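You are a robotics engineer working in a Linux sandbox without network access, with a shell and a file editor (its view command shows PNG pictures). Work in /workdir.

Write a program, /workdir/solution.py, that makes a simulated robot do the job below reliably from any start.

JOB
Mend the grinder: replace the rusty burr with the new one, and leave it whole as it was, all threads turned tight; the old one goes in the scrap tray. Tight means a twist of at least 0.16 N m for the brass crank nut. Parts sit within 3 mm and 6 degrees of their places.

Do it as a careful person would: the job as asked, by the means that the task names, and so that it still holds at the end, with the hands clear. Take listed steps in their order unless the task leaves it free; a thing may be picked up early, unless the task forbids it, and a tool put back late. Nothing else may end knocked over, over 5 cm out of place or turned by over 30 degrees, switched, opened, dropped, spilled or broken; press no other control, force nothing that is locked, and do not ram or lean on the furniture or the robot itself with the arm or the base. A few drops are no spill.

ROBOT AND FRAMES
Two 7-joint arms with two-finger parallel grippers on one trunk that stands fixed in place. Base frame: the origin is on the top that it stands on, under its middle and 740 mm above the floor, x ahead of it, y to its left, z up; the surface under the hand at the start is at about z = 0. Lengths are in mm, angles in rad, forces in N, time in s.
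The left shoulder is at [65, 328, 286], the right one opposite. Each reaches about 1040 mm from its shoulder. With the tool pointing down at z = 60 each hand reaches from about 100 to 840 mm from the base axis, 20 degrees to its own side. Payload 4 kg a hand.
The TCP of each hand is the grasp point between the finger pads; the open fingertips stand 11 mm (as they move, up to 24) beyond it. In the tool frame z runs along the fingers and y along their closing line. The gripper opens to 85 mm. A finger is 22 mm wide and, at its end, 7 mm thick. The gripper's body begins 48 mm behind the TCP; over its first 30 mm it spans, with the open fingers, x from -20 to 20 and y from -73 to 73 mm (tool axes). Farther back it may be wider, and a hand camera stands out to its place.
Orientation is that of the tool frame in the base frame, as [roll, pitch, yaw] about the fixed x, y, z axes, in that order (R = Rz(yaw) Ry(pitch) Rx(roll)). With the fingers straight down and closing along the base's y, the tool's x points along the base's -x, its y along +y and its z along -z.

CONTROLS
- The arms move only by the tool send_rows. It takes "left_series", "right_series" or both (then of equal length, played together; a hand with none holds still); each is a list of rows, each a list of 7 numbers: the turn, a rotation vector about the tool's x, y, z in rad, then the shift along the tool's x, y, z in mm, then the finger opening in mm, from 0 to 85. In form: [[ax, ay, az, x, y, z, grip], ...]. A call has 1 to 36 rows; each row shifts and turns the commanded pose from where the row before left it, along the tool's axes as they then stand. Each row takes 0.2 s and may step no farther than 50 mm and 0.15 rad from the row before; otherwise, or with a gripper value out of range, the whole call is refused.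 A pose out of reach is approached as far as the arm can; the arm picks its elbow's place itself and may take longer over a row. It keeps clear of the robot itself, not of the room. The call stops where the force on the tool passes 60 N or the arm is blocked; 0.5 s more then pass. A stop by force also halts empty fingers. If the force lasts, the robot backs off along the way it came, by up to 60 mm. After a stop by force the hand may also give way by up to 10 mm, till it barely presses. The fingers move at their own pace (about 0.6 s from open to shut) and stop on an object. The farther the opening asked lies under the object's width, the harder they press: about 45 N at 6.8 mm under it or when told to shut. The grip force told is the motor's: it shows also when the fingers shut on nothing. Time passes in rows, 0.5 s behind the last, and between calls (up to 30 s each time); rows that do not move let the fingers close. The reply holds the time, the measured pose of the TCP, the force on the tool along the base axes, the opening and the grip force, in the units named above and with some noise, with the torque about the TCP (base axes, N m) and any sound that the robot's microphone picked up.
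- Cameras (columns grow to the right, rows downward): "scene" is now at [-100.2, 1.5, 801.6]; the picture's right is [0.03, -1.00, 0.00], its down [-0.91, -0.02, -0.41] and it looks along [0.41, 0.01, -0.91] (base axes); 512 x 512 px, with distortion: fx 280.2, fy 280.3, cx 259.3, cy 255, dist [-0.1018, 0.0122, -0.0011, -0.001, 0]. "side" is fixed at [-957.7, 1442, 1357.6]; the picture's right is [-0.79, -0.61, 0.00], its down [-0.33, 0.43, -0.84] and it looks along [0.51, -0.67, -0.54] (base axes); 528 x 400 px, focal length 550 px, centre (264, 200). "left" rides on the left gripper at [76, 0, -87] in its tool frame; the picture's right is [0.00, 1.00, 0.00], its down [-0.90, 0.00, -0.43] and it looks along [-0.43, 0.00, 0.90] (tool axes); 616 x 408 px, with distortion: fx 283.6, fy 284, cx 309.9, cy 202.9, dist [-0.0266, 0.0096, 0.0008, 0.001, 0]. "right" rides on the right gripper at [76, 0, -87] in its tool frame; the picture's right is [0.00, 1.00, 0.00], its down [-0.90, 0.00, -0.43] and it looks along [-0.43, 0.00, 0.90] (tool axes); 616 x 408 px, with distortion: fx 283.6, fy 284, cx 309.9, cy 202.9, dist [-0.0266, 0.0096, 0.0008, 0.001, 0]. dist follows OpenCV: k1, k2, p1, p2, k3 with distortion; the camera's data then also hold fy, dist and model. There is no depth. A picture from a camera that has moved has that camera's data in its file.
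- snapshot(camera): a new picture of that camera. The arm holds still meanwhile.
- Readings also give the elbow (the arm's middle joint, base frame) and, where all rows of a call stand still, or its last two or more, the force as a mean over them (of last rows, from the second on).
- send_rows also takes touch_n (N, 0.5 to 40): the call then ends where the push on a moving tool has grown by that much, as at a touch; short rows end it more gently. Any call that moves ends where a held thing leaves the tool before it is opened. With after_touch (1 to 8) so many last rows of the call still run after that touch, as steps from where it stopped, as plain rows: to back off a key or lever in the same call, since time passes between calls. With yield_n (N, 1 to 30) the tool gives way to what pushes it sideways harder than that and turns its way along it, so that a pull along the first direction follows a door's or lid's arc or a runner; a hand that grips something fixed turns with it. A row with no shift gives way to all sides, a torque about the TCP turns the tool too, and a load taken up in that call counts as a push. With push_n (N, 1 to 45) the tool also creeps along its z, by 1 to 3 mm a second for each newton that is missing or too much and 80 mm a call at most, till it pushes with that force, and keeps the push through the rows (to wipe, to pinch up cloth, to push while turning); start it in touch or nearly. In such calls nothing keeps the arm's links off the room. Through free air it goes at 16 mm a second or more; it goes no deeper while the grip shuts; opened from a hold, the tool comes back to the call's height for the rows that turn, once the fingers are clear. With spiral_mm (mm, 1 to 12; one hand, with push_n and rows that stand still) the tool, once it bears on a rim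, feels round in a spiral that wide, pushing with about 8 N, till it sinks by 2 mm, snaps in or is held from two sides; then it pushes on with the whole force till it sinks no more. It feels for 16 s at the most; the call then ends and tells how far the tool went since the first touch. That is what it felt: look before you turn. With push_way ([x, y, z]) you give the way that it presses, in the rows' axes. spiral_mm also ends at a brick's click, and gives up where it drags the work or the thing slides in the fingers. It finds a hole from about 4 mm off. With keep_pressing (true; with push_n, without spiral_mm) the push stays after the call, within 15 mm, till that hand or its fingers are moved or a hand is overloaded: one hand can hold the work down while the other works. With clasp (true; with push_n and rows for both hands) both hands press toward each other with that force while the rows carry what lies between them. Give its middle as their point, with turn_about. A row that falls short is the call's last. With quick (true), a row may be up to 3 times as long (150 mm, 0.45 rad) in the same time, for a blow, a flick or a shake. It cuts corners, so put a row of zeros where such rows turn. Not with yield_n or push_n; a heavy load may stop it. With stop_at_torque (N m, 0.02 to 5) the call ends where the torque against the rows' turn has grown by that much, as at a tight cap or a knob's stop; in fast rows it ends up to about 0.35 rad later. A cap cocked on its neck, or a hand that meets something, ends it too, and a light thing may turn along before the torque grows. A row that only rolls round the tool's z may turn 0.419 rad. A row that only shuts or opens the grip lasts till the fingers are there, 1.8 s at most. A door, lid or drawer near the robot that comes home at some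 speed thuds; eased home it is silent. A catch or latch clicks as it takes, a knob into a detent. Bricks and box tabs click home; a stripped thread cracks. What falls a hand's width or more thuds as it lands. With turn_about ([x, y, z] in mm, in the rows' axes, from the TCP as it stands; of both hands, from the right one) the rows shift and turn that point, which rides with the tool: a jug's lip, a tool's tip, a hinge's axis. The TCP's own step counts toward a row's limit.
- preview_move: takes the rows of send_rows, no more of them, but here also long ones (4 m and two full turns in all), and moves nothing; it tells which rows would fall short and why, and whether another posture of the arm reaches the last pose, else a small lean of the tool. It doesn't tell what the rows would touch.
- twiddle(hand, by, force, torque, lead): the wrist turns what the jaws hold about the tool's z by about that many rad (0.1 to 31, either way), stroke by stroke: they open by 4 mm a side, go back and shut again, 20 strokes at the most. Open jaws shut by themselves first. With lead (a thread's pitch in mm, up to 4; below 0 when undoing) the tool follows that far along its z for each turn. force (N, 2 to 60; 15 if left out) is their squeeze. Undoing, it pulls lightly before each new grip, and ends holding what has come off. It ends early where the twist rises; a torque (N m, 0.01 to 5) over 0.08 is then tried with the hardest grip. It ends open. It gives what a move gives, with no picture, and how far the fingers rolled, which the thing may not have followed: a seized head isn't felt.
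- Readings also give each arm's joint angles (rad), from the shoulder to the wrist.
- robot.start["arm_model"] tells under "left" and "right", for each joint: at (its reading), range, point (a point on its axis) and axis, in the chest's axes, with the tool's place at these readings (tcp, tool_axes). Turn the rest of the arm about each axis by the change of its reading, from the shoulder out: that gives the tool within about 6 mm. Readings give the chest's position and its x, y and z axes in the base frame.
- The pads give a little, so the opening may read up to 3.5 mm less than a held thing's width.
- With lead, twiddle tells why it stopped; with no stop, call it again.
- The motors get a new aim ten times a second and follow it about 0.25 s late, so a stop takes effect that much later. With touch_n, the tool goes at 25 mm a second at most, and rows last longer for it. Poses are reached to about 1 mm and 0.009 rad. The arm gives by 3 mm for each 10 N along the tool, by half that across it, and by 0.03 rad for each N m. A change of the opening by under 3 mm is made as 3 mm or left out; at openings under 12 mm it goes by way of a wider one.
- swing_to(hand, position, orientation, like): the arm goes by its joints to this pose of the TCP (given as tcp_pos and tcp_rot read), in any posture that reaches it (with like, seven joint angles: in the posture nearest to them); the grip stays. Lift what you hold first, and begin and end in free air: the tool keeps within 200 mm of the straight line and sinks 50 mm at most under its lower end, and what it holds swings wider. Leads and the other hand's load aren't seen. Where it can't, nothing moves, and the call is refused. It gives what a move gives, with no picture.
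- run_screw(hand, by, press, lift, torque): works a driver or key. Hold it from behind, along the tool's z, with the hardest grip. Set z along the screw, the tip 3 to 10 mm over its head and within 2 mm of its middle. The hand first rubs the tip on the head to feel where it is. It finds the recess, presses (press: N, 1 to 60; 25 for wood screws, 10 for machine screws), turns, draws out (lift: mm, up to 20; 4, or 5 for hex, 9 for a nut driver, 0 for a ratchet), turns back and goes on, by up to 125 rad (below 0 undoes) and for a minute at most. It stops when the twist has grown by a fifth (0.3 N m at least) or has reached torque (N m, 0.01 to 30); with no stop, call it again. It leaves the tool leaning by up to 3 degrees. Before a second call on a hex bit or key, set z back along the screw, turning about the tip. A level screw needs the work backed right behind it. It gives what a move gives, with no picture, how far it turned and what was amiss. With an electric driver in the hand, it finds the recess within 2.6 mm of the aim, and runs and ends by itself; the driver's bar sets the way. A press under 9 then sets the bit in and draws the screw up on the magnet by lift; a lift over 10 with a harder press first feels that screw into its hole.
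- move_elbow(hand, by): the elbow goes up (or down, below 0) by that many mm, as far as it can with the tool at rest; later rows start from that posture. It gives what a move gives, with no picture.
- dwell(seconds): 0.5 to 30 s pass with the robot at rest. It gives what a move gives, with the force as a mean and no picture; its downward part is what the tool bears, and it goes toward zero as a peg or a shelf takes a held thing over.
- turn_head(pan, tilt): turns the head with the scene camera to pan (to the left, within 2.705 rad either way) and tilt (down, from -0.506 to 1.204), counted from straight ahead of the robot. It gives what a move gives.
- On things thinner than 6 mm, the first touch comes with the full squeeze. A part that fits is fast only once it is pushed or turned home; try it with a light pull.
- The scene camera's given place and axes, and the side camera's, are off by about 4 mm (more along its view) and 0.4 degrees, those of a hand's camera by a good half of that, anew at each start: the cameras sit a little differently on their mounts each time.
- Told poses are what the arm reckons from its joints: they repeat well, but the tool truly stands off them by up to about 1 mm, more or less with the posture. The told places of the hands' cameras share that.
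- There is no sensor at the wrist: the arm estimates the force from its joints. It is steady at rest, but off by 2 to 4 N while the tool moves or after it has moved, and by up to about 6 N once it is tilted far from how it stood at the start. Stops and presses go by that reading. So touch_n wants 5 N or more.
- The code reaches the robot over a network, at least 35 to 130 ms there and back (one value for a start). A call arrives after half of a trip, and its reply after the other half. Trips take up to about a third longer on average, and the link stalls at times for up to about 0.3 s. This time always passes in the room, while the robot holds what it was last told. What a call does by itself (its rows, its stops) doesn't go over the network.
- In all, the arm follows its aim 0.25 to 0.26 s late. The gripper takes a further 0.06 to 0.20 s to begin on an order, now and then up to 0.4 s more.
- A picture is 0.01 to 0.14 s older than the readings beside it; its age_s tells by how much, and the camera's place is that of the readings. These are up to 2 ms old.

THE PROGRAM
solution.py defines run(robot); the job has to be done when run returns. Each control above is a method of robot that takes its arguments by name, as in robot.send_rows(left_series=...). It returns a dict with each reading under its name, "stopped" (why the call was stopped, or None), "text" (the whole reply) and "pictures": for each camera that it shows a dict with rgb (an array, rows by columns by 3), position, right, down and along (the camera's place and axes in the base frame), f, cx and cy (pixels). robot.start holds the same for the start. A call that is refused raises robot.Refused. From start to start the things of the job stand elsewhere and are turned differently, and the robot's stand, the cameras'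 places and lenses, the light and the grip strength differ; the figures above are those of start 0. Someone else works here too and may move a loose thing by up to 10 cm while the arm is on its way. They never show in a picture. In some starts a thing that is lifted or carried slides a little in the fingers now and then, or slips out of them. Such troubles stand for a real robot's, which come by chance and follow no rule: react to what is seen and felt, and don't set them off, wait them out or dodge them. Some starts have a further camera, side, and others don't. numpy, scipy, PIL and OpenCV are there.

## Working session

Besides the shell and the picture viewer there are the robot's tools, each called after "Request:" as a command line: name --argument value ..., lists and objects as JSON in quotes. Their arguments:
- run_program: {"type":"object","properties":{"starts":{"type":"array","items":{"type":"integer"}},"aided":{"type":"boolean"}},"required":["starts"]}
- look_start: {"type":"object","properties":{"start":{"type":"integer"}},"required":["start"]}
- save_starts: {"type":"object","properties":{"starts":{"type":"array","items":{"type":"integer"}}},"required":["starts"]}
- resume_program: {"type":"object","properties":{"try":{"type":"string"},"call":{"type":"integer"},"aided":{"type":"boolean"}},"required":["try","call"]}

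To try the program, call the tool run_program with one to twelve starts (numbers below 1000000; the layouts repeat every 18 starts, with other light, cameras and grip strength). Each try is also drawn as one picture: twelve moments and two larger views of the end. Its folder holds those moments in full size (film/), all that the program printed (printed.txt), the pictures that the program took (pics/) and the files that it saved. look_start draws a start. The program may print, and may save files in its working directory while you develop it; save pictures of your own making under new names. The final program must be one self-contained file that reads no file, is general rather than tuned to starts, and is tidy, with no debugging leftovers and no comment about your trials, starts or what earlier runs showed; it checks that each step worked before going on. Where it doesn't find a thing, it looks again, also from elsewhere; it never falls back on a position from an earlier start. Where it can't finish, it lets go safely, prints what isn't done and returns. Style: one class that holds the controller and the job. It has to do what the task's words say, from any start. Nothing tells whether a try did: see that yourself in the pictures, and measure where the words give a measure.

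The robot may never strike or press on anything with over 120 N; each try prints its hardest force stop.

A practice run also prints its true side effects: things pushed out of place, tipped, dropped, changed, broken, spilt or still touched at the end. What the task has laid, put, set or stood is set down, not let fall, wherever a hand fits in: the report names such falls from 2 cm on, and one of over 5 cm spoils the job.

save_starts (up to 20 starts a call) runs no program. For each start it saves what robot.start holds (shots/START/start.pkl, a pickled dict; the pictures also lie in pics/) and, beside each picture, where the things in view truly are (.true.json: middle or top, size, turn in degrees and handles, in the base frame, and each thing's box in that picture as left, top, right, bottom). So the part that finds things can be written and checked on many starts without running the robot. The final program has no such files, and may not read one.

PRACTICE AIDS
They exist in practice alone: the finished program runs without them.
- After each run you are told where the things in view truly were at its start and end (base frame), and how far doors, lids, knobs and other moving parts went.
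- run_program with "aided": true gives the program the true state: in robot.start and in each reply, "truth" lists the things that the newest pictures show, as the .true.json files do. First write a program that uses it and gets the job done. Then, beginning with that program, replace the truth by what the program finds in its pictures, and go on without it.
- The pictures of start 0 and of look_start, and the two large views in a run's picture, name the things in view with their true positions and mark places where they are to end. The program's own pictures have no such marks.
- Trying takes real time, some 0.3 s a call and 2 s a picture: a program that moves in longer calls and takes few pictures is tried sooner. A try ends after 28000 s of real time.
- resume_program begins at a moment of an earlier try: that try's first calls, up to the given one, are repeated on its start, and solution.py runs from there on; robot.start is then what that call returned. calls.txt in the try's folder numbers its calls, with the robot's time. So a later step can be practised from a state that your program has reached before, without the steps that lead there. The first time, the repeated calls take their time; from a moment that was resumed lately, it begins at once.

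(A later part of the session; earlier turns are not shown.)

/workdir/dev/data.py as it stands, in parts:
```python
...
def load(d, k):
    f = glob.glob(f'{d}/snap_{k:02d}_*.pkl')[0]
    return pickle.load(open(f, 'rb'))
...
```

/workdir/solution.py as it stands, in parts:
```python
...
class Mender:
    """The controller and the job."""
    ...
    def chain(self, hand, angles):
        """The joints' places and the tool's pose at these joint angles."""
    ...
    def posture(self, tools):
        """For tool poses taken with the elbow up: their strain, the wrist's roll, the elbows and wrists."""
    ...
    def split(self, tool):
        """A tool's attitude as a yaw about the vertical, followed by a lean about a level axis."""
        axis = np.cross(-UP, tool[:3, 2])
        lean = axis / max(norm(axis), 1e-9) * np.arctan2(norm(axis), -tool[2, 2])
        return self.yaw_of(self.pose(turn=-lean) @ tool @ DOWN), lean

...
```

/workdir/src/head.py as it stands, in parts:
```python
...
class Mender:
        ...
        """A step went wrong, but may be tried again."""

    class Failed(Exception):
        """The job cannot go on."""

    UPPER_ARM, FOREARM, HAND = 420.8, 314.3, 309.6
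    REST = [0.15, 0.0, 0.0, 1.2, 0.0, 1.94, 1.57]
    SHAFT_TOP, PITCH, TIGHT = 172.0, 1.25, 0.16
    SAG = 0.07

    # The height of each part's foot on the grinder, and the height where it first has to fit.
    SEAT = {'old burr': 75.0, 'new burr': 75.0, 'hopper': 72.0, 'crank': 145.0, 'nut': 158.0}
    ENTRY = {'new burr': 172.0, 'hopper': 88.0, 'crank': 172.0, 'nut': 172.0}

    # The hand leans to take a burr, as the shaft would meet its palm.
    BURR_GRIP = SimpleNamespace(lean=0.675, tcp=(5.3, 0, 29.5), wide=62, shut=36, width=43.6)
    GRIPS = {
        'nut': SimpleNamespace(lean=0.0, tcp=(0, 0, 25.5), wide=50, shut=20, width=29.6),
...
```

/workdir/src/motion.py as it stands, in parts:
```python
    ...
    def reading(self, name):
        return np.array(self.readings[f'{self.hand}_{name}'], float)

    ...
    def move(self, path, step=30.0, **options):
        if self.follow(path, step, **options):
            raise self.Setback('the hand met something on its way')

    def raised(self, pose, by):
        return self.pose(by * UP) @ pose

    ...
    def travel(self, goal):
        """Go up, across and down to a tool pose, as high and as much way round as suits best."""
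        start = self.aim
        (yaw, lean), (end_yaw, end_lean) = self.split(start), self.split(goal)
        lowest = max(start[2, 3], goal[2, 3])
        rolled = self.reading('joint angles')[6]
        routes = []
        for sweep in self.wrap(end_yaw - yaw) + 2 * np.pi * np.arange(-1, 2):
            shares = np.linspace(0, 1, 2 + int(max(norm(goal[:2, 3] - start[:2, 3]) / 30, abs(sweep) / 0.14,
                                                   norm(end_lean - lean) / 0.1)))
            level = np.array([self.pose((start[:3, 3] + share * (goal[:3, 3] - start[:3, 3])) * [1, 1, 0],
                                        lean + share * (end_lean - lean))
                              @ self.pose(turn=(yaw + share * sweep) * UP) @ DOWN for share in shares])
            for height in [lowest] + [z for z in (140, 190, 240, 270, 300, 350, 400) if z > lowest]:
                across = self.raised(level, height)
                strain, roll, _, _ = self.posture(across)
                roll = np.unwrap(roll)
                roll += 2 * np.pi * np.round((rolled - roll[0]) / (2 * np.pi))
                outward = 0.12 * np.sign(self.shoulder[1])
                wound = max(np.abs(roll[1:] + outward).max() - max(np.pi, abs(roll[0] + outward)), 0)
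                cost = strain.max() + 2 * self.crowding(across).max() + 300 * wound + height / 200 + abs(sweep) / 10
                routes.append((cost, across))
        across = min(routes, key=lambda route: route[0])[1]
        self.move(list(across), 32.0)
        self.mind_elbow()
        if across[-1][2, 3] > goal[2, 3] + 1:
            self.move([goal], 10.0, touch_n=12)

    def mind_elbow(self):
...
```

```bash
cd /workdir && cat src/find.py src/job.py src/tail.py; cat build.sh; cat dev/log.py
```

```text
    # ------------------------------------------------------------------ finding things

    def look(self):
        picture = self.call('snapshot', camera=self.hand)['pictures'][self.hand]
        return self.develop(picture, self.tool(), self.reading('gripper_width'))

    def places(self, step):
        """Places all over the table."""
        low, high = self.table.min((0, 1)), self.table.max((0, 1))
        places = self.grid(np.arange(low[0], high[0], step), np.arange(low[1], high[1], step), [0])
        return places[self.pick(self.inland, self.cell(places)) > 10]

    @staticmethod
    def cell(places):
        """The column and row of places in the maps of the table."""
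        return (places[..., 1::-1] + [900, 0]) / 10

    def map_table(self, view):
        """The table's outline, and maps of the distance from it and from anything that isn't bare wood."""
        cells = self.grid(np.arange(0, 1400, 10), np.arange(-900, 900, 10), [0])
        wood = (self.pick(view.maps['wood'], self.project(view, cells)) > 0.5).reshape(140, 180).astype(np.uint8)
        wood = cv2.morphologyEx(cv2.medianBlur(wood, 3), cv2.MORPH_OPEN, np.ones((5, 5)))
        count, labels, stats, _ = cv2.connectedComponentsWithStats(wood)
        if count < 2:
            raise self.Failed('no table is in sight')
        wood = labels == 1 + stats[1:, cv2.CC_STAT_AREA].argmax()
        self.table = cv2.convexHull(cells[wood.ravel(), :2].astype(np.float32))
        inside = cv2.fillConvexPoly(np.zeros(wood.shape, np.uint8), np.rint(self.cell(self.table[:, 0])).astype(np.int32), 1)
        self.bare, self.inland = (10 * cv2.distanceTransform(np.pad(image.astype(np.uint8), 1), cv2.DIST_L2, 5)[1:-1, 1:-1]
                                  for image in (wood, inside))

    def survey(self, names, pan=0.0, tilt=1.0):
        """Look for these things with the head's camera. Returns those that it found."""
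        self.call('turn_head', pan=pan, tilt=tilt)
        view = self.develop(self.call('snapshot', camera='scene')['pictures']['scene'])
        if self.table is None:
            self.map_table(view)
        found = []
        for name in names:
            step, least = {'leaflet': (20, 0.3), 'body': (10, 0.25), 'tray': (14, 0.35)}.get(name, (6, 0.4))
            clear = self.mask(view, [other for other in ('leaflet', 'body') if other in self.at and other != name != 'leaflet'])
            pose, score = self.spot(view, name, self.places(step), step, clear)
            if score > least:
                if name == 'leaflet':
                    poses = [pose @ self.pose((x, 0, 0), yaw * UP) for x in (-50, 0, 50) for yaw in (-0.04, 0, 0.04)]
                    pose = self.shift_onto_edges(view, name, poses, 30, clear)
                self.record(name, pose)
                found.append(name)
        return found

    def seat(self, name):
        """A part's pose on the grinder."""
        return self.at['body'] @ self.pose(self.SEAT[name] * UP, (self.crank_yaw or 0.0) * (name == 'crank') * UP)

    def record(self, name, pose):
        """Note where a thing is; what sits on the grinder goes with it."""
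        if name == 'body' and name in self.at:
            quarters = np.round(self.wrap(self.yaw_of(self.at[name]) - self.yaw_of(pose)) / (np.pi / 2))
            pose = pose @ self.pose(turn=quarters * np.pi / 2 * UP)
        self.at[name] = pose
        if name == 'body':
            self.at.update({part: self.seat(part) for part in self.fitted})

    def hiders(self, name):
        """The things that may stand in front of this one."""
        held = [self.held] if self.held else []
        if name == 'body':
            return held
        if name in self.fitted:
            return held + self.fitted[self.fitted.index(name) + 1:]
        return [other for other in self.at if other not in (name, 'tray', 'idle hand') and (other, name) != ('old burr', 'tray')]

    def lock(self, view, name, poses, reach, clear, height=0.5):
        """Fit a standing thing's outline, starting near these poses."""
        if name == 'body':
            for rough in (True, False):
                pose = self.shift_onto_edges(view, name, poses, reach, clear) if rough else pose
                pose, share = self.refine(view, name, pose, [3, 3, height, 1e-4, 1e-4, 0.04], clear)
                clear = clear * self.mask(view, self.fitted, pose @ inv(self.at['body']))
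            return pose, share
        pose = self.shift_onto_edges(view, name, poses, reach, clear)
        return self.refine(view, name, pose, [3, 3, height, 1e-4, 1e-4, 0.05 if len(self.shapes[name].yaws) > 1 else 1e-4], clear)

    def locate(self, view, name, reach=140.0):
        """Find the grinder, or a thing on the table, within reach of where it was. Returns whether it was seen."""
        clear = self.mask(view, self.hiders(name))
        height = 0.6 if self.crank_yaw is not None else 3.0
        step = 7 if name in ('body', 'tray', 'hopper') else 4
        places = self.places(step)
        if name in self.at:
            pose, share = self.lock(view, name, [self.at[name]], 4, clear, height)
            if share > 0.6 and self.likeness(view, name, pose[None, :3, 3], self.yaw_of(pose), clear)[0] > 0.15:
                self.record(name, pose)
                return True
            places = places[norm(places[:, :2] - self.at[name][:2, 3], axis=1) < reach]
        pose, score = self.spot(view, name, places, step, clear)
        if score < 0.15:
            return False
        turns = {'body': self.shapes['body'].yaws, 'tray': np.arange(-4, 5) * 0.05, 'crank': np.arange(-3, 4) * 0.04}.get(name, [0])
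        pose, share = self.lock(view, name, [pose @ self.pose(turn=turn * UP) for turn in turns], 12 if step > 4 else 7, clear, height)
        if share > 0.5:
            self.record(name, pose)
        return share > 0.5

    def overlook(self, place, height=270.0):
        """Look down on a place from this height, the hand leaning where it has to."""
        holds = [self.pose(height * UP, (0, lean, 0)) @ DOWN for lean in (0.0, 0.35, 0.675)]
        tools = np.array([self.best_yaw(place * [1, 1, 0], hold, 0) @ hold for hold in holds])
        self.travel(tools[(self.unease(tools) + [0, 0.5, 1]).argmin()])
        return self.look()

    def search(self, name):
        """Look for a thing from above its last place, then from the head, then all over the table."""
        if name in self.at and self.locate(self.overlook(self.at[name][:3, 3]), name, np.inf):
            return
        if not self.held:
            self.travel(self.chain(self.hand, self.REST)[1])
            if self.survey([name]) and self.locate(self.overlook(self.at[name][:3, 3]), name, np.inf):
                return
        places = self.places(170)
        places = places[(np.abs(norm(places[:, :2] - self.shoulder[:2], axis=1) - 510) < 300)
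                        & (self.distance(places + 300 * UP) > 90) & (self.pick(self.inland, self.cell(places)) > 60)]
        while len(places):
            nearest = norm(places[:, :2] - self.aim[:2, 3], axis=1).argmin()
            if self.locate(self.overlook(places[nearest]), name, np.inf):
                return
            places = np.delete(places, nearest, 0)
        raise self.Failed(f'the {name} is nowhere to be seen')

    def find(self, name):
        """See a thing from where the hand is, or else search for it. Returns whether it was where expected."""
        before = self.at.get(name)
        if before is None or not self.locate(self.look(), name):
            self.search(name)
            return False
        turn, shift = self.between(before, self.at[name])
        return norm(shift) < 15 and (norm(turn) < 0.2 or len(self.shapes[name].yaws) == 1)

    def calibrate(self):
        """Find how the hand's camera sits on its mount, from views of the grinder as the hand rolls above it."""
        self.search('body')
        view = self.overlook(self.at['body'][:3, 3])
        views, seen = [], []
        yaw = self.split(self.aim)[0] - self.posture(self.aim[None])[1][0]
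        for roll in (None, -1.9, 0.0, 1.9):
            if roll is not None:
                self.travel(self.pose(self.at['body'][:3, 3] + 235 * UP, (yaw + roll) * UP) @ DOWN)
                view = self.look()
            before = self.at['body']
            if not self.locate(view, 'body') or norm(self.at['body'][:2, 3] - before[:2, 3]) > 14:
                raise self.Setback('the grinder is not where it was')
            body = self.at['body']
            sightings = [(view, 'body', self.mask(view, self.fitted)), (view, 'nut', view.clear)]
            x, _ = self.fit(sightings, [3, 3, 3, 0.006, 0.006, 0.03], lambda x: [
                body @ self.pose(x[:3], x[3:]) @ self.pose(z * UP) for z in (0, self.SEAT['nut'])])
            views.append(view)
            seen.append(inv(view.camera) @ body @ self.pose(x[:3], x[3:]))
        marks = np.vstack([self.grid([-48, 48], [-48, 48], [72]), [self.SHAFT_TOP * UP] * 3])
        spread = np.array([3, 3, 3, 0.005, 0.005, 0.005, 9, 9, 1, 0.1])
        upright = self.pose(body[:3, 3] * [1, 1, 0], self.yaw_of(body) * UP)

        def unpack(x):
            x = x * spread
            return self.pose(x[:3], x[3:6]), upright @ self.pose(x[6:9], x[9] * UP)

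        def misses(x):
            mount, body = unpack(x)
            return np.ravel([self.apply(view.told @ mount @ pose, marks) - self.apply(body, marks) for view, pose in zip(views, seen)])

        x = least_squares(lambda x: np.r_[misses(x) / 0.6, x], np.zeros(10)).x
        if misses(x).std() > 0.9:
            raise self.Setback('the views of the grinder do not agree')
        self.mount, body = unpack(x)
        self.record('body', body)
        view = views[0]
        view.camera = view.told @ self.mount
        sagging = [self.at['body'] @ self.pose(self.SEAT['crank'] * UP, yaw * UP) @ self.pose(turn=(0, self.SAG, 0))
                   for yaw in np.arange(120) * np.pi / 60]
        clear = self.mask(view, ['nut'])
        crank = self.shift_onto_edges(view, 'crank', sagging, 0.7, clear)
        crank, share = self.refine(view, 'crank', crank, [0.2, 0.2, 0.3, 0.005, 0.02, 0.05], clear)
        if share < 0.35:
            raise self.Setback('the crank is not to be seen on the grinder')
        self.crank_yaw = self.wrap(self.yaw_of(crank) - self.yaw_of(self.at['body']))
        self.record('body', self.at['body'])

    def measure_hold(self, view):
        """See how the part sits in the fingers."""
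        name, expected = self.held, view.tool @ self.hold
        pose, share = self.refine(view, name, self.shift_onto_edges(view, name, [expected], 2.5, view.clear),
                                  [1.5, 1.5, 0.4, 0.002, 0.01, 0.002], view.clear)
        if share < 0.4:
            raise self.Setback(f'the {name} does not sit in the fingers as it should')
        self.hold = inv(view.tool) @ pose
        self.at[name] = pose

    # ------------------------------------------------------------------ handling parts

    def grasp_pose(self, name):
        """The tool's pose in the frame of the part that it grasps."""
        grip = self.GRIPS[name]
        return self.pose(grip.tcp, (0, grip.lean, 0)) @ DOWN

    def clear_height(self, name):
        """How high a part's foot has to be for it and the fingers to be clear of the grinder."""
        return self.SHAFT_TOP + (26 if name in ('nut', 'crank') else 14)

    def approach(self, name):
        """Bring the open fingers round a part, on the grinder or on the table."""
        grasp, on_grinder = self.grasp_pose(name), name in self.fitted
        watched = 'body' if on_grinder else name
        skip = [name] + (['body'] + self.fitted) * on_grinder
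        if name not in self.at:
            self.search(name)
        self.jaws(self.GRIPS[name].wide)
        for _ in range(4):
            pose = self.at[name]
            rise = max(225 - pose[2, 3] - grasp[2, 3], 40) if on_grinder else 70
            if name != 'crank':
                pose = self.best_yaw(pose[:3, 3], grasp, rise, skip)
            self.travel(self.raised(pose @ grasp, rise))
            if self.find(watched):
                break
        else:
            raise self.Setback(f'the {name} does not stay in its place')
        pose = self.pose(self.at[name][:3, 3], self.yaw_of(self.at[name] if name == 'crank' else pose) * UP)
        if name == 'crank' and on_grinder:
            pose, grasp = pose @ self.pose(turn=(0, self.SAG, 0)), self.raised(grasp, -1.5)
        goal = pose @ grasp
        self.move([self.raised(goal, rise)])
        self.move([self.raised(goal, 20)], 10.0, touch_n=8)
        self.centre(self.raised(goal, 18), np.zeros(3))
        if self.follow([goal], 3.0, touch_n=7) and self.tool()[2, 3] > goal[2, 3] + 2:
            raise self.Setback(f'the fingers met something above the {name}')
        self.at[name] = pose

    def close_on(self, name):
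        grip = self.GRIPS[name]
        self.jaws(grip.shut)
        if abs(self.reading('gripper_width') - grip.width) > 2.5:
            self.jaws(grip.wide)
            raise self.Setback(f'the fingers did not close on the {name}')
        self.held, self.hold = name, inv(self.tool()) @ self.at[name]
        self.hold[1, 3] = 0.0

    def upright(self, place=None):
        """The tool pose that holds the part upright, with its foot at this place or where it is."""
        pose = self.aim @ self.hold
        return self.pose(pose[:3, 3] if place is None else place, self.yaw_of(pose) * UP) @ inv(self.hold)

    def draw_off(self):
        """Lift the held part straight up the shaft."""
        name, axis = self.held, (self.aim @ self.hold)[:3, 3] * [1, 1, 0]
        if name in self.fitted:
            self.fitted.remove(name)
        self.move([self.upright((self.aim @ self.hold)[:3, 3] + 0.5 * UP)], 3.0)
        for _ in range(4):
            if not self.follow([self.upright(axis + self.clear_height(name) * UP)], 5.0, touch_n=12):
                return
            self.follow([self.upright(axis + (self.at[name][2, 3] - 1) * UP)], 2.0, touch_n=8)
        raise self.Setback(f'the {name} sticks on the shaft')

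    def take(self, name):
        """Pick a part up, from the grinder or from the table."""
        self.approach(name)
        if name == 'nut' and name in self.fitted:
            self.unscrew()
        else:
            self.close_on(name)
        if name in self.fitted:
            self.draw_off()
        else:
            self.move([self.raised(self.aim, 45)], 12.0)
        self.measure_hold(self.look())

    def let_go(self, opening=None):
        """Open the fingers and draw them up."""
        name, self.held = self.held, None
        self.jaws(opening or self.GRIPS[name].wide)
        height = 225 if name in self.fitted else self.aim[2, 3] + 70
        self.move([self.raised(self.aim, max(height - self.aim[2, 3], 30))], 10.0, touch_n=10)

    def set_down(self, pose, opening=None):
        """Stand the held part at this pose, by touch."""
        name, goal = self.held, pose @ inv(self.hold)
        self.move([self.raised(goal, 14)], 10.0, touch_n=8)
        for force in (6, 9):
            touched = self.follow([self.raised(goal, -8)], 2.0, touch_n=force)
            if touched and self.at[name][2, 3] < pose[2, 3] + 5:
                self.at[name] = pose
                return self.let_go(opening)
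        raise self.Setback(f'the {name} did not come to rest at the height expected')

    def free_place(self, name):
        """A bare place for a part, near the grinder but clear of everything and far from the table's edges."""
        places = self.places(15)
        cells = self.cell(places)
        size = {'crank': 55, 'hopper': 30}.get(name, 20)
        room = self.distance(places + 10 * UP) - size
        cost = (np.maximum(100 - room, 0) / 20) ** 2 + (np.maximum(size + 20 - self.pick(self.bare, cells), 0) / 8) ** 2
        cost += (np.maximum(190 - self.pick(self.inland, cells), 0) / 45) ** 2
        cost += norm(places - self.at['body'][:3, 3], axis=1) / 150
        cost += self.posture(np.array([self.pose(place + 40 * UP) @ DOWN for place in places]))[0]
        cost += (np.maximum(230 - norm(places, axis=1), 0) / 25) ** 2
        if 'new burr' in self.at and 'new burr' not in self.fitted + [name]:
            cost += (np.maximum(190 - norm(places - self.at['new burr'][:3, 3], axis=1), 0) / 40) ** 2
        return places[cost.argmin()]

    def put_aside(self):
        """Stand the held part on a free place of the table."""
        name = self.held
        middle = self.pose((-36.0 * (name == 'crank'), 0, 0))
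        pose = self.best_yaw(self.free_place(name), middle @ inv(self.hold), 60) @ middle
        self.travel(self.raised(pose @ inv(self.hold), 50))
        self.set_down(pose)
        self.find(name)

    def scrap(self):
        """Stand the held burr in the tray."""
        for _ in range(4):
            if 'tray' not in self.at:
                self.search('tray')
            tray = self.at['tray']
            pose = self.best_yaw(tray[:3, 3] + 4 * UP, inv(self.hold), 110, ['tray'],
                                 lambda yaws: 3 * np.cos(yaws - self.yaw_of(tray)) ** 2)
            self.travel(self.raised(pose @ inv(self.hold), 110))
            if self.find('tray'):
                break
        else:
            raise self.Setback('the tray does not stay in its place')
        pose = self.pose(self.at['tray'][:3, 3] * [1, 1, 0] + 4 * UP, self.yaw_of(pose) * UP) @ self.pose((-6, 0, 0))
        self.move([self.raised(pose @ inv(self.hold), 110)])
        self.set_down(pose, 52)

    def slide_on(self):
        """Put the held part on the shaft and push it down to its seat; the nut goes as far as the thread."""
        name = self.held
        high, entry = self.clear_height(name), self.ENTRY[name]
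        home = self.SEAT[name] + (10 if name == 'nut' else 1.8)
        for _ in range(4):
            pose = self.seat(name)
            if name != 'crank':
                pose = self.best_yaw(pose[:3, 3], inv(self.hold), high - pose[2, 3], ['body'] + self.fitted)
            self.travel(self.raised(pose, high - pose[2, 3]) @ inv(self.hold))
            if self.find('body'):
                break
        else:
            raise self.Setback('the grinder does not stay in its place')
        yaw = self.yaw_of(self.seat(name) if name == 'crank' else pose)

        def tool_at(height, offset=(0, 0)):
            return self.pose(self.at['body'][:3, 3] + height * UP, yaw * UP) @ self.pose((*offset, 0)) @ inv(self.hold)

        for attempt, offset in enumerate([(0, 0), (0, 0), (0.8, 0), (-0.8, 0), (0, 0.8), (0, -0.8), (1.6, 0), (-1.6, 0)]):
            if attempt % 2 == 0:
                self.move([tool_at(entry + 8 if attempt else high)], 6.0)
                view = self.look()
                self.measure_hold(view)
                if not self.locate(view, 'body', 30):
                    raise self.Setback('the grinder is not where it was')
            self.move([tool_at(entry + 8, offset)], 8.0, touch_n=10)
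            self.centre(tool_at(entry + 3, offset), self.hold[:3, 3])
            for force in (6, 10):
                self.follow([tool_at(self.SEAT[name] - 5, offset)], 3.0, touch_n=force)
                height = self.at[name][2, 3] - self.at['body'][2, 3]
                if height < home or height > entry - 3:
                    break
            if height < home:
                self.fitted.append(name)
                return
            self.follow([self.raised(self.aim, entry + 4 - height)], 4.0, touch_n=15)
        raise self.Setback(f'the {name} does not go on')

    # ------------------------------------------------------------------ the nut

    def twiddle(self, turns, **options):
        reply = self.call('twiddle', hand=self.hand, by=turns * 2 * np.pi, lead=np.sign(turns) * self.PITCH, **options)
        self.aim = self.tool()
        self.opening = float(self.reading('gripper_width'))
        return reply['stopped'] or ''

    def square_up(self):
        """Set the open hand back on the shaft's axis, at the height that it has."""
        place = np.r_[self.at['body'][:2, 3], self.aim[2, 3]]
        self.centre(self.pose(place, self.split(self.aim)[0] * UP) @ DOWN, np.zeros(3))

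    def unscrew(self):
        """Turn the nut until it has come off its thread and is held."""
        for _ in range(6):
            stop = self.twiddle(-2.5, force=40)
            if self.reading('grip_force') > 10 and self.reading('gripper_width') < 33:
                self.at['nut'] = self.aim @ inv(self.grasp_pose('nut'))
                return self.close_on('nut')
            self.square_up()
        raise self.Setback('the nut does not come off')

    def twist(self):
        """Turn the nut on with a firm grip, and return the twist that it bore.

        The torque reading varies with the joint angles, so the same turn with open jaws is taken off.
        """
        start, means = self.aim, []
        for opening in (self.GRIPS['nut'].wide, self.GRIPS['nut'].shut):
            self.move([start])
            self.jaws(opening)
            torques = []
            for turn in np.arange(1, 11) * 0.03:
                self.follow([start @ self.pose(turn=turn * UP)])
                torques.append(self.reading('torque')[2])
            means.append(np.mean(torques[2:]))
        self.jaws(self.GRIPS['nut'].wide)
        return means[1] - means[0]

    def screw_on(self):
        """Turn the nut down until it is tight."""
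        self.held = None
        for _ in range(7):
            stop = self.twiddle(2.0, force=20, torque=0.25)
            self.square_up()
            if stop and self.twist() >= self.TIGHT:
                self.move([self.raised(self.aim, 45)], 10.0, touch_n=10)
                return
        raise self.Setback('the nut does not become tight')

    # ------------------------------------------------------------------ the job

    def prepare(self):
        """Get both arms out of the way, find the things and choose the arm on the leaflet's open side."""
        for hand in ('left', 'right'):
            self.rest(hand)
        missing = ['leaflet', 'body', 'tray', 'new burr']
        for pan, tilt in ((0.0, 1.0), (0.35, 0.9), (-0.35, 0.9)):
            if missing:
                found = self.survey(missing, pan, tilt)
                missing = [name for name in missing if name not in found]
        side = self.at['body'][1, 3] if 'body' in self.at else 0.0
        self.hand, idle = ('left', 'right') if side > (self.at['leaflet'][1, 3] if 'leaflet' in self.at else 0) else ('right', 'left')
        self.shoulder = self.chain(self.hand, self.REST)[0][1]
        self.at['idle hand'] = self.tool(idle)
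        self.aim = self.tool()

    def remove(self, name):
        if not self.held:
            self.take(name)
        self.scrap() if name == 'old burr' else self.put_aside()

    def install(self, name):
        if not self.held:
            self.take(name)
        self.slide_on()
        self.screw_on() if name == 'nut' else self.let_go()
        self.record('body', self.at['body'])

    def recover(self):
        """Get the hand into free air after a setback."""
        self.aim = self.tool()
        self.follow([self.raised(self.aim, max(240 - self.aim[2, 3], 0))], 8.0, touch_n=15)

    def persist(self, action, *arguments):
        for _ in range(3):
            try:
                return action(*arguments)
            except self.Setback as setback:
                trouble = str(setback)
                print(f'Trying again: {trouble}.')
                self.recover()
        raise self.Failed(trouble)

    def run(self):
        steps = [('finding the grinder', self.calibrate)]
        steps += [(f'taking off the {name}', self.remove, name) for name in ('nut', 'crank', 'hopper', 'old burr')]
        steps += [(f'fitting the {name}', self.install, name) for name in ('new burr', 'hopper', 'crank', 'nut')]
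        try:
            self.prepare()
            while steps:
                self.persist(*steps[0][1:])
                steps.pop(0)
            print('The grinder is mended.')
        except (self.Failed, self.Setback, self.robot.Refused) as failure:
            print(f'Stopped: {failure}. Not done: {", ".join(step[0] for step in steps)}.')


def run(robot):
    Mender(robot).run()
#!/bin/bash
cd /workdir
cat src/head.py src/geom.py src/models.py src/vision.py src/motion.py src/find.py src/job.py > solution.py
if [ "$1" = dev ]; then
python3 - >> solution.py <<'PY'
import re
s=open('/workdir/src/find.py').read()+open('/workdir/src/job.py').read()
skip='look places cell map_table seat record hiders lock grasp_pose clear_height upright run persist twiddle free_place'.split()
print('\n\nDEV_METHODS =',[n for n in re.findall(r'\n    def (\w+)\(self',s) if n not in skip]+['travel'])
PY
cat dev/log.py >> solution.py; [ -n "$2" ] && cat "$2" >> solution.py
else cat src/tail.py >> solution.py; fi
python3 -c "import solution"


import pickle, time, traceback
NAMES = {'body': 'spice grinder body', 'tray': 'scrap tray', 'new burr': 'new burr', 'leaflet': 'spice grinder leaflet', 'nut': 'brass crank nut', 'crank': 'grinder crank', 'hopper': 'copper hopper', 'old burr': 'rusty burr'}
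MID = {'body': (0, 0, 86), 'tray': (0, 0, 11), 'new burr': (0, 0, 11), 'old burr': (0, 0, 11), 'leaflet': (0, 0, 133), 'nut': (0, 0, 7.5), 'crank': (36, 0, 20), 'hopper': (0, 0, 33)}
np.set_printoptions(precision=1, suppress=True, linewidth=250)


class Dev(Mender):
    def __init__(s, robot):
        s.f = open('log.txt', 'w', buffering=1); s.n = 0; s.depth = 0; s.truth = {}; s.calls = 0
        super().__init__(robot)
    def say(s, *a): print('%6.1f' % s.readings['time_s'], ' ' * s.depth, *a, file=s.f)
    def off(s, n, pose=None):
        t = s.truth.get(NAMES.get(n)); pose = s.at.get(n) if pose is None else pose
        if not t or pose is None: return ''
        return 'est-true %s tilt %s' % (s.apply(pose, MID[n]) - t['centre'], t['tilt'])
    def call(s, control, **kw):
        r = super().call(control, **kw); s.calls += 1
        for o in r.get('truth') or []:
            if 'centre' in o:
                old = s.truth.get(o['name'])
                if old and norm(np.subtract(old['centre'], o['centre'])) > 1.8 and NAMES.get(s.held) != o['name']: s.say('!! MOVED', o['name'], old['centre'], '->', o['centre'], o['yaw'], o['tilt'])
                s.truth[o['name']] = o
        extra = [l for l in r['text'].split('\n') if not l.startswith(('left_', 'right_', 'chest', 'head', 'time', 'taken', 'right joints', 'left joints', 'truth')) and l.strip()]
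        if s.hand and control != 'snapshot':
            k = {a: (len(b) if 'series' in a else b) for a, b in kw.items() if a not in ('hand', 'position', 'orientation', 'like')}
            s.say('#%d' % s.calls, control[:7], *k.values(), s.reading('tcp_pos'), 'w', s.reading('gripper_width'), 'F', s.reading('ft_force'), 'q', s.reading('joint angles'), 'ez', int(s.reading('elbow')[2]), s.off(s.held, s.tool() @ s.hold) if s.held else '', '; '.join(extra)[:200])
        elif control == 'snapshot':
            p = list(r['pictures'].values())[0]; s.n += 1
            state = dict(at=dict(s.at), held=s.held, hold=s.hold, fitted=list(s.fitted), mount=s.mount, wood=s.wood, crank_yaw=s.crank_yaw, hand=s.hand, truth=dict(s.truth),
                         tool=s.tool() if s.hand else None, width=s.reading('gripper_width') if s.hand else None, table=s.table, inland=s.inland, bare=s.bare, shoulder=s.shoulder)
            p = dict(p); p['rgb'] = cv2.imencode('.png', p['rgb'])[1]
            pickle.dump((p, state), open('v_%03d.pkl' % s.n, 'wb')); s.say('#%d' % s.calls, 'PIC', s.n)
        return r
    def refine(s, view, name, pose, spread, clear):
        T, sh = super().refine(view, name, pose, spread, clear); s.say('refine', name, 'share %.2f' % sh, T[:3, 3], 'tilt %.1f' % np.degrees(np.arccos(min(T[2, 2], 1))), s.off(name, T)); return T, sh
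    def spot(s, view, name, *a):
        T, sc = super().spot(view, name, *a); s.say('spot', name, 'score %.2f' % sc, T[:3, 3], s.off(name, T)); return T, sc


def wrap_method(name):
    inner = getattr(Mender, name)
    def method(s, *a, **k):
        s.say('>', name, *[x for x in a if isinstance(x, (str, float, int))]); s.depth += 1
        try:
            r = inner(s, *a, **k)
            if isinstance(r, (bool, float, np.bool_, str, list)): s.say('=', r)
            if name == 'calibrate': s.say('mount', s.mount[:3, 3], Rotation.from_matrix(s.mount[:3, :3]).as_rotvec() * 1000, 'crank', np.degrees(s.crank_yaw), s.off('body'), s.off('crank'))
            return r
        except (Mender.Setback, Mender.Failed) as e:
            if not hasattr(e, 'told'): e.told = 1; s.say('!! RAISED', type(e).__name__, e)
            raise
        finally: s.depth -= 1
    setattr(Dev, name, method)


for _n in DEV_METHODS: wrap_method(_n)


def run(robot):
    Dev(robot).run()
```

```bash
cd /workdir && head -60 runs/019_start0/log.txt | cut -c1-260
```

```text
   0.0  > prepare
   8.6   > survey 0.0 1.0
   9.8    #4 PIC 1
   9.8    spot leaflet score 0.85 [ 587. -120.    0.] est-true [-1. -7.  0.] tilt 0
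   9.8    spot body score 0.53 [185.  95.   0.] est-true [ 1. 11.  0.] tilt 0
   9.8    spot tray score 1.00 [ 248.5 -129.5    0. ] est-true [-2.5  4.5  0. ] tilt 0
   9.8    spot new burr score 1.00 [241.2 229.4   0. ] est-true [-7.8  0.4  0. ] tilt 0
   9.8    = ['leaflet', 'body', 'tray', 'new burr']
   9.8  > calibrate
   9.8   > search body
   9.8    > overlook
   9.8     > travel
  13.3      #5 send_ro 10 [185.2  95.2 510.5] w 85.1 F [0.2 0.3 0. ] q [ 0.6 -0.1 -0.4  1.2 -0.   1.9  0. ] ez 706  
  23.4      #6 send_ro 25 12 [185.1  95.8 271.2] w 85.1 F [1.3 0.3 2.1] q [ 0.6 -0.  -0.4  2.  -0.   1.2  0. ] ez 705  
  23.4     #7 PIC 2
  23.4    > locate body inf
  23.4     refine body share 0.12 [183.8  90.7  -1. ] tilt 0.0 est-true [-0.2  6.7 -1. ] tilt 0
  23.4     refine body share 0.14 [183.5  89.8  -1.5] tilt 0.0 est-true [-0.5  5.8 -1.5] tilt 0
  23.4     spot body score 0.18 [190.8  82.2   0. ] est-true [ 6.8 -1.8  0. ] tilt 0
  23.4     refine body share 0.97 [185.1  84.9  -3.8] tilt 0.0 est-true [ 1.1  0.9 -3.8] tilt 0
  23.4     refine body share 0.96 [185.1  85.   -3.9] tilt 0.0 est-true [ 1.1  1.  -3.9] tilt 0
  23.4     = True
  23.4   > overlook
  23.4    > travel
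  25.4     #8 send_ro 2 [184.1  85.3 271.2] w 85.1 F [0.6 1.4 0. ] q [ 0.6 -0.  -0.5  2.  -0.   1.2 -0. ] ez 706  
  25.4    #9 PIC 3
  25.4   > locate body
  25.4    refine body share 0.89 [185.   84.9  -4.1] tilt 0.0 est-true [ 1.   0.9 -4.1] tilt 0
  25.4    refine body share 0.92 [185.   84.9  -4.1] tilt 0.0 est-true [ 1.   0.9 -4.1] tilt 0
  25.4    = True
  25.4   > travel
  29.5    #10 send_ro 16 [184.6  85.1 271. ] w 85.1 F [ 0.9 -0.6  0.8] q [ 0.7 -0.  -0.4  2.  -0.   1.2  1.9] ez 706  
  31.7    #11 send_ro 5 12 [184.1  85.8 230.7] w 85.1 F [-0.5  0.9  0.1] q [ 0.7  0.  -0.4  2.1  0.   1.   1.9] ez 705  
  31.7   #12 PIC 4
  31.7   > locate body
  31.7    refine body share 0.93 [186.9  81.5  -4.1] tilt 0.0 est-true [ 2.9 -2.5 -4.1] tilt 0
  31.7    refine body share 0.98 [186.8  81.5  -4.1] tilt 0.0 est-true [ 2.8 -2.5 -4.1] tilt 0
  31.7    = True
  31.7   > travel
  39.4    #13 send_ro 33 [185.7  83.7 230.9] w 85.1 F [0.5 0.8 1.1] q [ 0.4  1.3 -2.3  2.1  0.9  2.1  3.1] ez 389  left hand out of reach, approached as far as the arm can: row 22 (row 22: joint 6, 7 at its end (1 is at the shoulder); short by 1.0 mm and 0.087
  39.4    !! RAISED Setback the arm fell short of its aim
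  39.4  > recover
  40.5   #14 send_ro 2 15 [183.7  83.9 239.3] w 85.1 F [-0.2 -0.5 -0.5] q [ 0.4  1.3 -2.3  2.1  0.9  2.1  3.1] ez 397  
  40.5  > calibrate
  40.5   > search body
  40.5    > overlook
  40.5     > travel
  41.4      #15 send_ro 12 [183.7  83.9 239.1] w 85.1 F [-0.4 -0.6 -0.6] q [ 0.4  1.3 -2.3  2.1  0.9  2.1  3.1] ez 397  left hand out of reach, approached as far as the arm can: row 1 (row 1: joint 6, 7 at its end (1 is at the shoulder); short by 31.0 mm and 0
  41.4      !! RAISED Setback the arm fell short of its aim
  41.4  > recover
  42.1   #16 send_ro 1 15 [183.8  84.1 240.4] w 85.1 F [-0.8 -0.9 -1.2] q [ 0.4  1.3 -2.3  2.1  0.9  2.1  3.1] ez 399  
  42.1  > calibrate
  42.1   > search body
  42.1    > overlook
  42.1     > travel
  43.0      #17 send_ro 12 [181.9  85.2 249.4] w 85.1 F [ 1.5  1.  -0.6] q [ 0.4  1.3 -2.3  2.1  0.9  2.1  3.1] ez 408  left hand out of reach, approached as far as the arm can: row 1 (row 1: joint 6, 7 at its end (1 is at the shoulder); short by 21.0 mm and 0
  43.0      !! RAISED Setback the arm fell short of its aim
  43.0  > recover
  43.8   #18 send_ro 1 15 [181.9  85.2 249.1] w 85.1 F [ 1.5  0.9 -0.6] q [ 0.4  1.3 -2.3  2.1  0.9  2.1  3.1] ez 408  
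```

```bash
cd /workdir && cat dev/off.py dev/data.py; ls shots | head -30
```

```text
import sys; sys.path.insert(0,'/workdir/dev')
from data import *
src=''.join(open(f'/workdir/src/{n}.py').read() for n in ('head','geom','models','vision'))
exec(src)
np.set_printoptions(precision=2,suppress=True,linewidth=200)
def new():
    m=Mender.__new__(Mender); m.shapes=m.build_shapes(); m.mount=np.eye(4); m.wood=None; m.at={}; m.fitted=['old burr','hopper','crank','nut']; return m
CT=np.array([[0,-.902,-.4316,76],[1,0,0,0],[0,-.4316,.902,-87],[0,0,0,1.]])
def dev(m,pr,w=85):
    p,r=pr
    if p['rgb'].shape[1]==512: v=m.develop(p); v.rgb=p['rgb']; return v
    C=m.pose(p['position']); C[:3,:3]=np.column_stack([p['right'],p['down'],p['along']])
    v=m.develop(p,C@np.linalg.inv(CT),w); v.rgb=p['rgb']; return v
def draw(m,v,items,centre=None,size=120,s=4,gam=0.7):
    im=((v.rgb[:,:,::-1]/255.)**gam*255).astype(np.uint8); im=cv2.resize(im,None,fx=s,fy=s,interpolation=cv2.INTER_CUBIC)
    for n,T in items:
        P,N=m.outline(v,n,T,v.clear)
        for q in m.project(v,m.apply(T,P)): cv2.circle(im,tuple(np.rint((q+.5)*s-.5).astype(int)),1,(0,255,0),-1)
    if centre is not None:
        c=m.project(v,np.array(centre,float)); im=cv2.getRectSubPix(im,(size*s,size*s),tuple((c*s).tolist()))
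    return im[::-1,::-1].copy()
def sheet(ims,cols,f='/tmp/m1.png'):
    ims=list(ims)
    while len(ims)%cols: ims.append(ims[0]*0)
    cv2.imwrite(f,np.vstack([np.hstack(ims[i:i+cols]) for i in range(0,len(ims),cols)]))
NAMES={'body':'spice grinder body','tray':'scrap tray','new burr':'new burr','leaflet':'spice grinder leaflet','nut':'brass crank nut','crank':'grinder crank','hopper':'copper hopper','old burr':'rusty burr'}
import glob, pickle, numpy as np
def runs():
    d = sorted(glob.glob('/workdir/runs/013_start*') + glob.glob('/workdir/runs/014_start*'), key=lambda s: int(s.split('start')[1]))
    return d
def load(d, k):
    f = glob.glob(f'{d}/snap_{k:02d}_*.pkl')[0]
    return pickle.load(open(f, 'rb'))
def truth(d): return pickle.load(open(d + '/truth.pkl', 'rb'))
0
1
10
11
12
13
14
15
16
17
2
3
4
5
6
7
8
9
```

```bash
cd /workdir && cat > /tmp/t.py <<'E'
import sys,pickle; sys.path.insert(0,'/workdir')
import solution as S, numpy as np
class R: pass
r=R(); r.start=pickle.load(open('/workdir/shots/0/start.pkl','rb'))
m=S.Mender(r)
for h in ('left','right'):
    m.hand=h; m.shoulder=m.chain(h,m.REST)[0][1]
    for q7 in (-2,-1,0,1,2):
        q=[0.6,0,0,2,0,1.1,q7]; T=m.chain(h,q)[1]
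        print(h,q7,T[:3,3].round(),m.posture(T[None])[1].round(2), round(m.split(T)[0],2))
    print(r.start['arm_model'][h])
E
python3 /tmp/t.py
```

```text
left -2 [306. 160. 267.] [2.] -1.74
left -1 [306. 160. 267.] [1.] -2.74
left 0 [306. 160. 267.] [0.] 2.54
left 1 [306. 160. 267.] [-1.] 1.54
left 2 [306. 160. 267.] [-2.] 0.54
{'at': [2.00748, -0.57648, 1.36555, 1.5598, 0.5681, 1.6893, 2.53823], 'range': [[-3.05433, 3.05433], [-2.19911, 2.19911], [-3.05433, 3.05433], [0.03491, 2.53073], [-3.05433, 3.05433], [-2.04204, 2.04204], [-3.05433, 3.05433]], 'point': [[60.0, 330.0, -128.3], [64.9, 327.7, 0.0], [119.2, 429.0, 176.4], [164.3, 528.7, 356.2], [331.2, 407.1, 384.7], [417.7, 347.2, 397.4], [418.0, 347.0, 229.9]], 'axis': [[0.0, 0.0, -1.0], [0.9062, -0.4229, 0.0], [0.2305, 0.494, 0.8383], [0.5318, 0.6576, -0.5337], [0.8174, -0.5634, 0.1203], [0.5675, 0.8234, 0.0005], [0.002, -0.0008, -1.0]], 'slides': [False, False, False, False, False, False, False], 'tcp': [418.2, 346.9, 87.9], 'tool_axes': [[-1.0, 0.0001, -0.002], [0.0001, 1.0, -0.0008], [0.002, -0.0008, -1.0]]}
right -2 [ 306. -160.  267.] [-2.] 1.74
right -1 [ 306. -160.  267.] [-1.] 2.74
right 0 [ 306. -160.  267.] [-0.] -2.54
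right 1 [ 306. -160.  267.] [1.] -1.54
right 2 [ 306. -160.  267.] [2.] -0.54
{'at': [0.79046, 0.32812, 0.00716, 1.36328, -0.00262, 1.44967, 2.35811], 'range': [[-3.05433, 3.05433], [-2.19911, 2.19911], [-3.05433, 3.05433], [0.03491, 2.53073], [-3.05433, 3.05433], [-2.04204, 2.04204], [-3.05433, 3.05433]], 'point': [[60.0, -330.0, -128.3], [63.8, -333.8, 0.0], [116.0, -290.1, 199.2], [159.2, -237.4, 398.3], [301.3, -86.9, 373.3], [375.7, -12.5, 360.5], [375.6, -12.3, 193.1]], 'axis': [[0.0, 0.0, 1.0], [-0.7107, 0.7035, 0.0], [-0.2267, -0.229, -0.9467], [-0.7059, 0.7083, -0.0023], [-0.7034, -0.7006, 0.1203], [-0.7057, 0.7086, 0.0003], [-0.0002, -0.0005, 1.0]], 'slides': [False, False, False, False, False, False, False], 'tcp': [375.6, -12.3, 51.0], 'tool_axes': [[-1.0, 0.0001, -0.0002], [0.0001, 1.0, 0.0005], [0.0002, 0.0005, -1.0]]}
```

```bash
cd /workdir && python3 - <<'E'
import re
p='src/motion.py'; s=open(p).read()
s=s.replace("""        lowest = max(start[2, 3], goal[2, 3])
        rolled = self.reading('joint angles')[6]
""","""        lowest = min(max(start[2, 3], goal[2, 3]), self.CLEAR)
        side = np.sign(self.shoulder[1])
        rolled = -side * self.reading('joint angles')[6]
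""")
s=s.replace("""                outward = 0.12 * np.sign(self.shoulder[1])
                wound = max(np.abs(roll[1:] + outward).max() - max(np.pi, abs(roll[0] + outward)), 0)
""","""                roll = np.abs(roll + 0.12 * side)
                wound = max(roll.max() - max(np.pi, roll[0]), 0)
""")
s=s.replace("""        self.move(list(across), 32.0)
        self.mind_elbow()
        if across[-1][2, 3] > goal[2, 3] + 1:
            self.move([goal], 10.0, touch_n=12)
""","""        self.move([*across, self.raised(goal, max(min(across[-1, 2, 3], self.CLEAR) - goal[2, 3], 0))], 32.0)
        self.mind_elbow()
        if self.aim[2, 3] > goal[2, 3] + 3:
            self.move([goal], 10.0, touch_n=12)
""")
open(p,'w').write(s)
p='src/head.py'; s=open(p).read()
s=s.replace("    SAG = 0.07\n","    SAG, CLEAR = 0.07, 270.0\n")
open(p,'w').write(s)
E
./build.sh dev
```

```text
(no output)
```

Request:
run_program --starts '[0,1,10,15]' --aided true

```text
start 0: the program ran to its end; ended at 415 s after 116 calls; force stops 0; side effects: sm hopper is still touched; picture: runs/020_start0/film.png
truly, at the start (base frame, mm): spice grinder body middle [184.0, 84.0, 86.0], turned -66.0 degrees; new burr middle [249.0, 229.0, 11.0], turned -115.0 degrees; copper hopper middle [184.0, 84.0, 105.0], turned -66.0 degrees; grinder crank middle [199.0, 49.0, 162.0], turned -66.0 degrees; brass crank nut middle [184.0, 84.0, 166.0], turned -66.0 degrees; rusty burr middle [184.0, 84.0, 86.0], turned -66.0 degrees; scrap tray top [251.0, -134.0, 4.0], turned -89.0 degrees; spice grinder leaflet middle [588.0, -113.0, 133.0], turned -78.0 degrees; scrap tray middle [251.0, -134.0, 11.0], turned -89.0 degrees
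truly, at the end (base frame, mm): spice grinder body middle [184.0, 84.0, 86.0], turned -66.0 degrees; new burr middle [249.0, 229.0, 11.0], turned -115.0 degrees; copper hopper middle [335.0, -174.0, 221.0], turned -66.0 degrees; grinder crank middle [526.0, 377.0, 20.0], turned -180.0 degrees; brass crank nut middle [512.0, 212.0, 8.0], turned -35.0 degrees; rusty burr middle [184.0, 84.0, 86.0], turned -66.0 degrees; scrap tray top [251.0, -134.0, 4.0], turned -89.0 degrees; scrap tray middle [251.0, -134.0, 11.0], turned -89.0 degrees; spice grinder leaflet middle [588.0, -113.0, 133.0], turned -78.0 degrees
Trying again: the nut does not stay in its place.
Trying again: the arm fell short of its aim.
Trying again: the arm fell short of its aim.
Trying again: the arm fell short of its aim.
Stopped: the arm fell short of its aim. Not done: taking off the hopper, taking off the old burr, fitting the new burr, fitting the hopper, fitting the crank, fitting the nut.

start 1: the program ran to its end; ended at 767 s after 236 calls; force stops 0; side effects: none; picture: runs/020_start1/film.png
truly, at the start (base frame, mm): spice grinder body middle [476.0, -102.0, 86.0], turned 13.0 degrees; new burr middle [267.0, 9.0, 11.0], turned -152.0 degrees; copper hopper middle [476.0, -102.0, 105.0], turned 13.0 degrees; grinder crank middle [513.0, -94.0, 162.0], turned 13.0 degrees; brass crank nut middle [476.0, -102.0, 166.0], turned 13.0 degrees; rusty burr middle [476.0, -102.0, 86.0], turned 13.0 degrees; scrap tray top [734.0, -197.0, 4.0], turned -17.0 degrees
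truly, at the end (base frame, mm): spice grinder body middle [476.0, -102.0, 86.0], turned 13.0 degrees; new burr middle [477.0, -102.0, 86.0], turned -142.0 degrees; copper hopper middle [476.0, -102.0, 105.0], turned 14.0 degrees; grinder crank middle [515.0, -98.0, 161.0], turned 6.0 degrees; brass crank nut middle [476.0, -102.0, 166.0], turned -166.0 degrees; rusty burr middle [736.0, -190.0, 15.0], turned -9.0 degrees; scrap tray top [734.0, -197.0, 4.0], turned -17.0 degrees; scrap tray middle [734.0, -197.0, 11.0], turned -17.0 degrees; spice grinder leaflet middle [780.0, 176.0, 133.0], turned -1.0 degrees
The grinder is mended.

start 10: the program ran to its end; ended at 693 s after 229 calls; force stops 0; side effects: none; picture: runs/020_start10/film.png
truly, at the start (base frame, mm): spice grinder body middle [694.0, -185.0, 86.0], turned -12.0 degrees; new burr middle [532.0, -42.0, 11.0], turned -3.0 degrees; copper hopper middle [694.0, -185.0, 105.0], turned -12.0 degrees; grinder crank middle [731.0, -193.0, 162.0], turned -12.0 degrees; brass crank nut middle [694.0, -185.0, 166.0], turned -12.0 degrees; scrap tray top [915.0, -80.0, 4.0], turned -22.0 degrees
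truly, at the end (base frame, mm): spice grinder body middle [694.0, -185.0, 86.0], turned -12.0 degrees; new burr middle [694.0, -185.0, 86.0], turned -146.0 degrees; copper hopper middle [360.0, 26.0, 33.0], turned 29.0 degrees; grinder crank middle [569.0, 130.0, 20.0], turned 150.0 degrees; brass crank nut middle [495.0, -230.0, 8.0], turned -165.0 degrees; rusty burr middle [919.0, -75.0, 15.0], turned 48.0 degrees; scrap tray top [915.0, -80.0, 4.0], turned -22.0 degrees
Trying again: the new burr does not go on.
Trying again: the new burr is not in the fingers.
Trying again: the arm fell short of its aim.
Stopped: the arm fell short of its aim. Not done: fitting the new burr, fitting the hopper, fitting the crank, fitting the nut.

start 15: the program ran to its end; ended at 1370 s after 164 calls; force stops 0; side effects: sm hopper is still touched; picture: runs/020_start15/film.png
truly, at the start (base frame, mm): spice grinder body middle [617.0, 143.0, 86.0], turned 172.0 degrees; new burr middle [730.0, -99.0, 11.0], turned -74.0 degrees; copper hopper middle [617.0, 143.0, 105.0], turned 172.0 degrees; grinder crank middle [579.0, 148.0, 162.0], turned 172.0 degrees; brass crank nut middle [617.0, 143.0, 166.0], turned 172.0 degrees; rusty burr middle [617.0, 143.0, 86.0], turned 172.0 degrees; scrap tray top [433.0, 102.0, 4.0], turned 145.0 degrees; spice grinder leaflet middle [428.0, -198.0, 133.0], turned -163.0 degrees; scrap tray middle [433.0, 102.0, 11.0], turned 145.0 degrees
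truly, at the end (base frame, mm): spice grinder body middle [617.0, 143.0, 86.0], turned 172.0 degrees; new burr middle [730.0, -99.0, 11.0], turned -74.0 degrees; copper hopper middle [734.0, 399.0, 235.0], turned -170.0 degrees; grinder crank middle [537.0, 350.0, 20.0], turned -180.0 degrees; brass crank nut middle [676.0, 320.0, 8.0], turned -138.0 degrees; rusty burr middle [617.0, 143.0, 86.0], turned 172.0 degrees; scrap tray top [433.0, 102.0, 4.0], turned 145.0 degrees; spice grinder leaflet middle [428.0, -198.0, 133.0], turned -163.0 degrees
Trying again: the nut does not come off.
Trying again: the nut does not come off.
Trying again: the arm fell short of its aim.
Trying again: the arm fell short of its aim.
Trying again: the arm fell short of its aim.
Stopped: the arm fell short of its aim. Not done: taking off the hopper, taking off the old burr, fitting the new burr, fitting the hopper, fitting the crank, fitting the nut.
```

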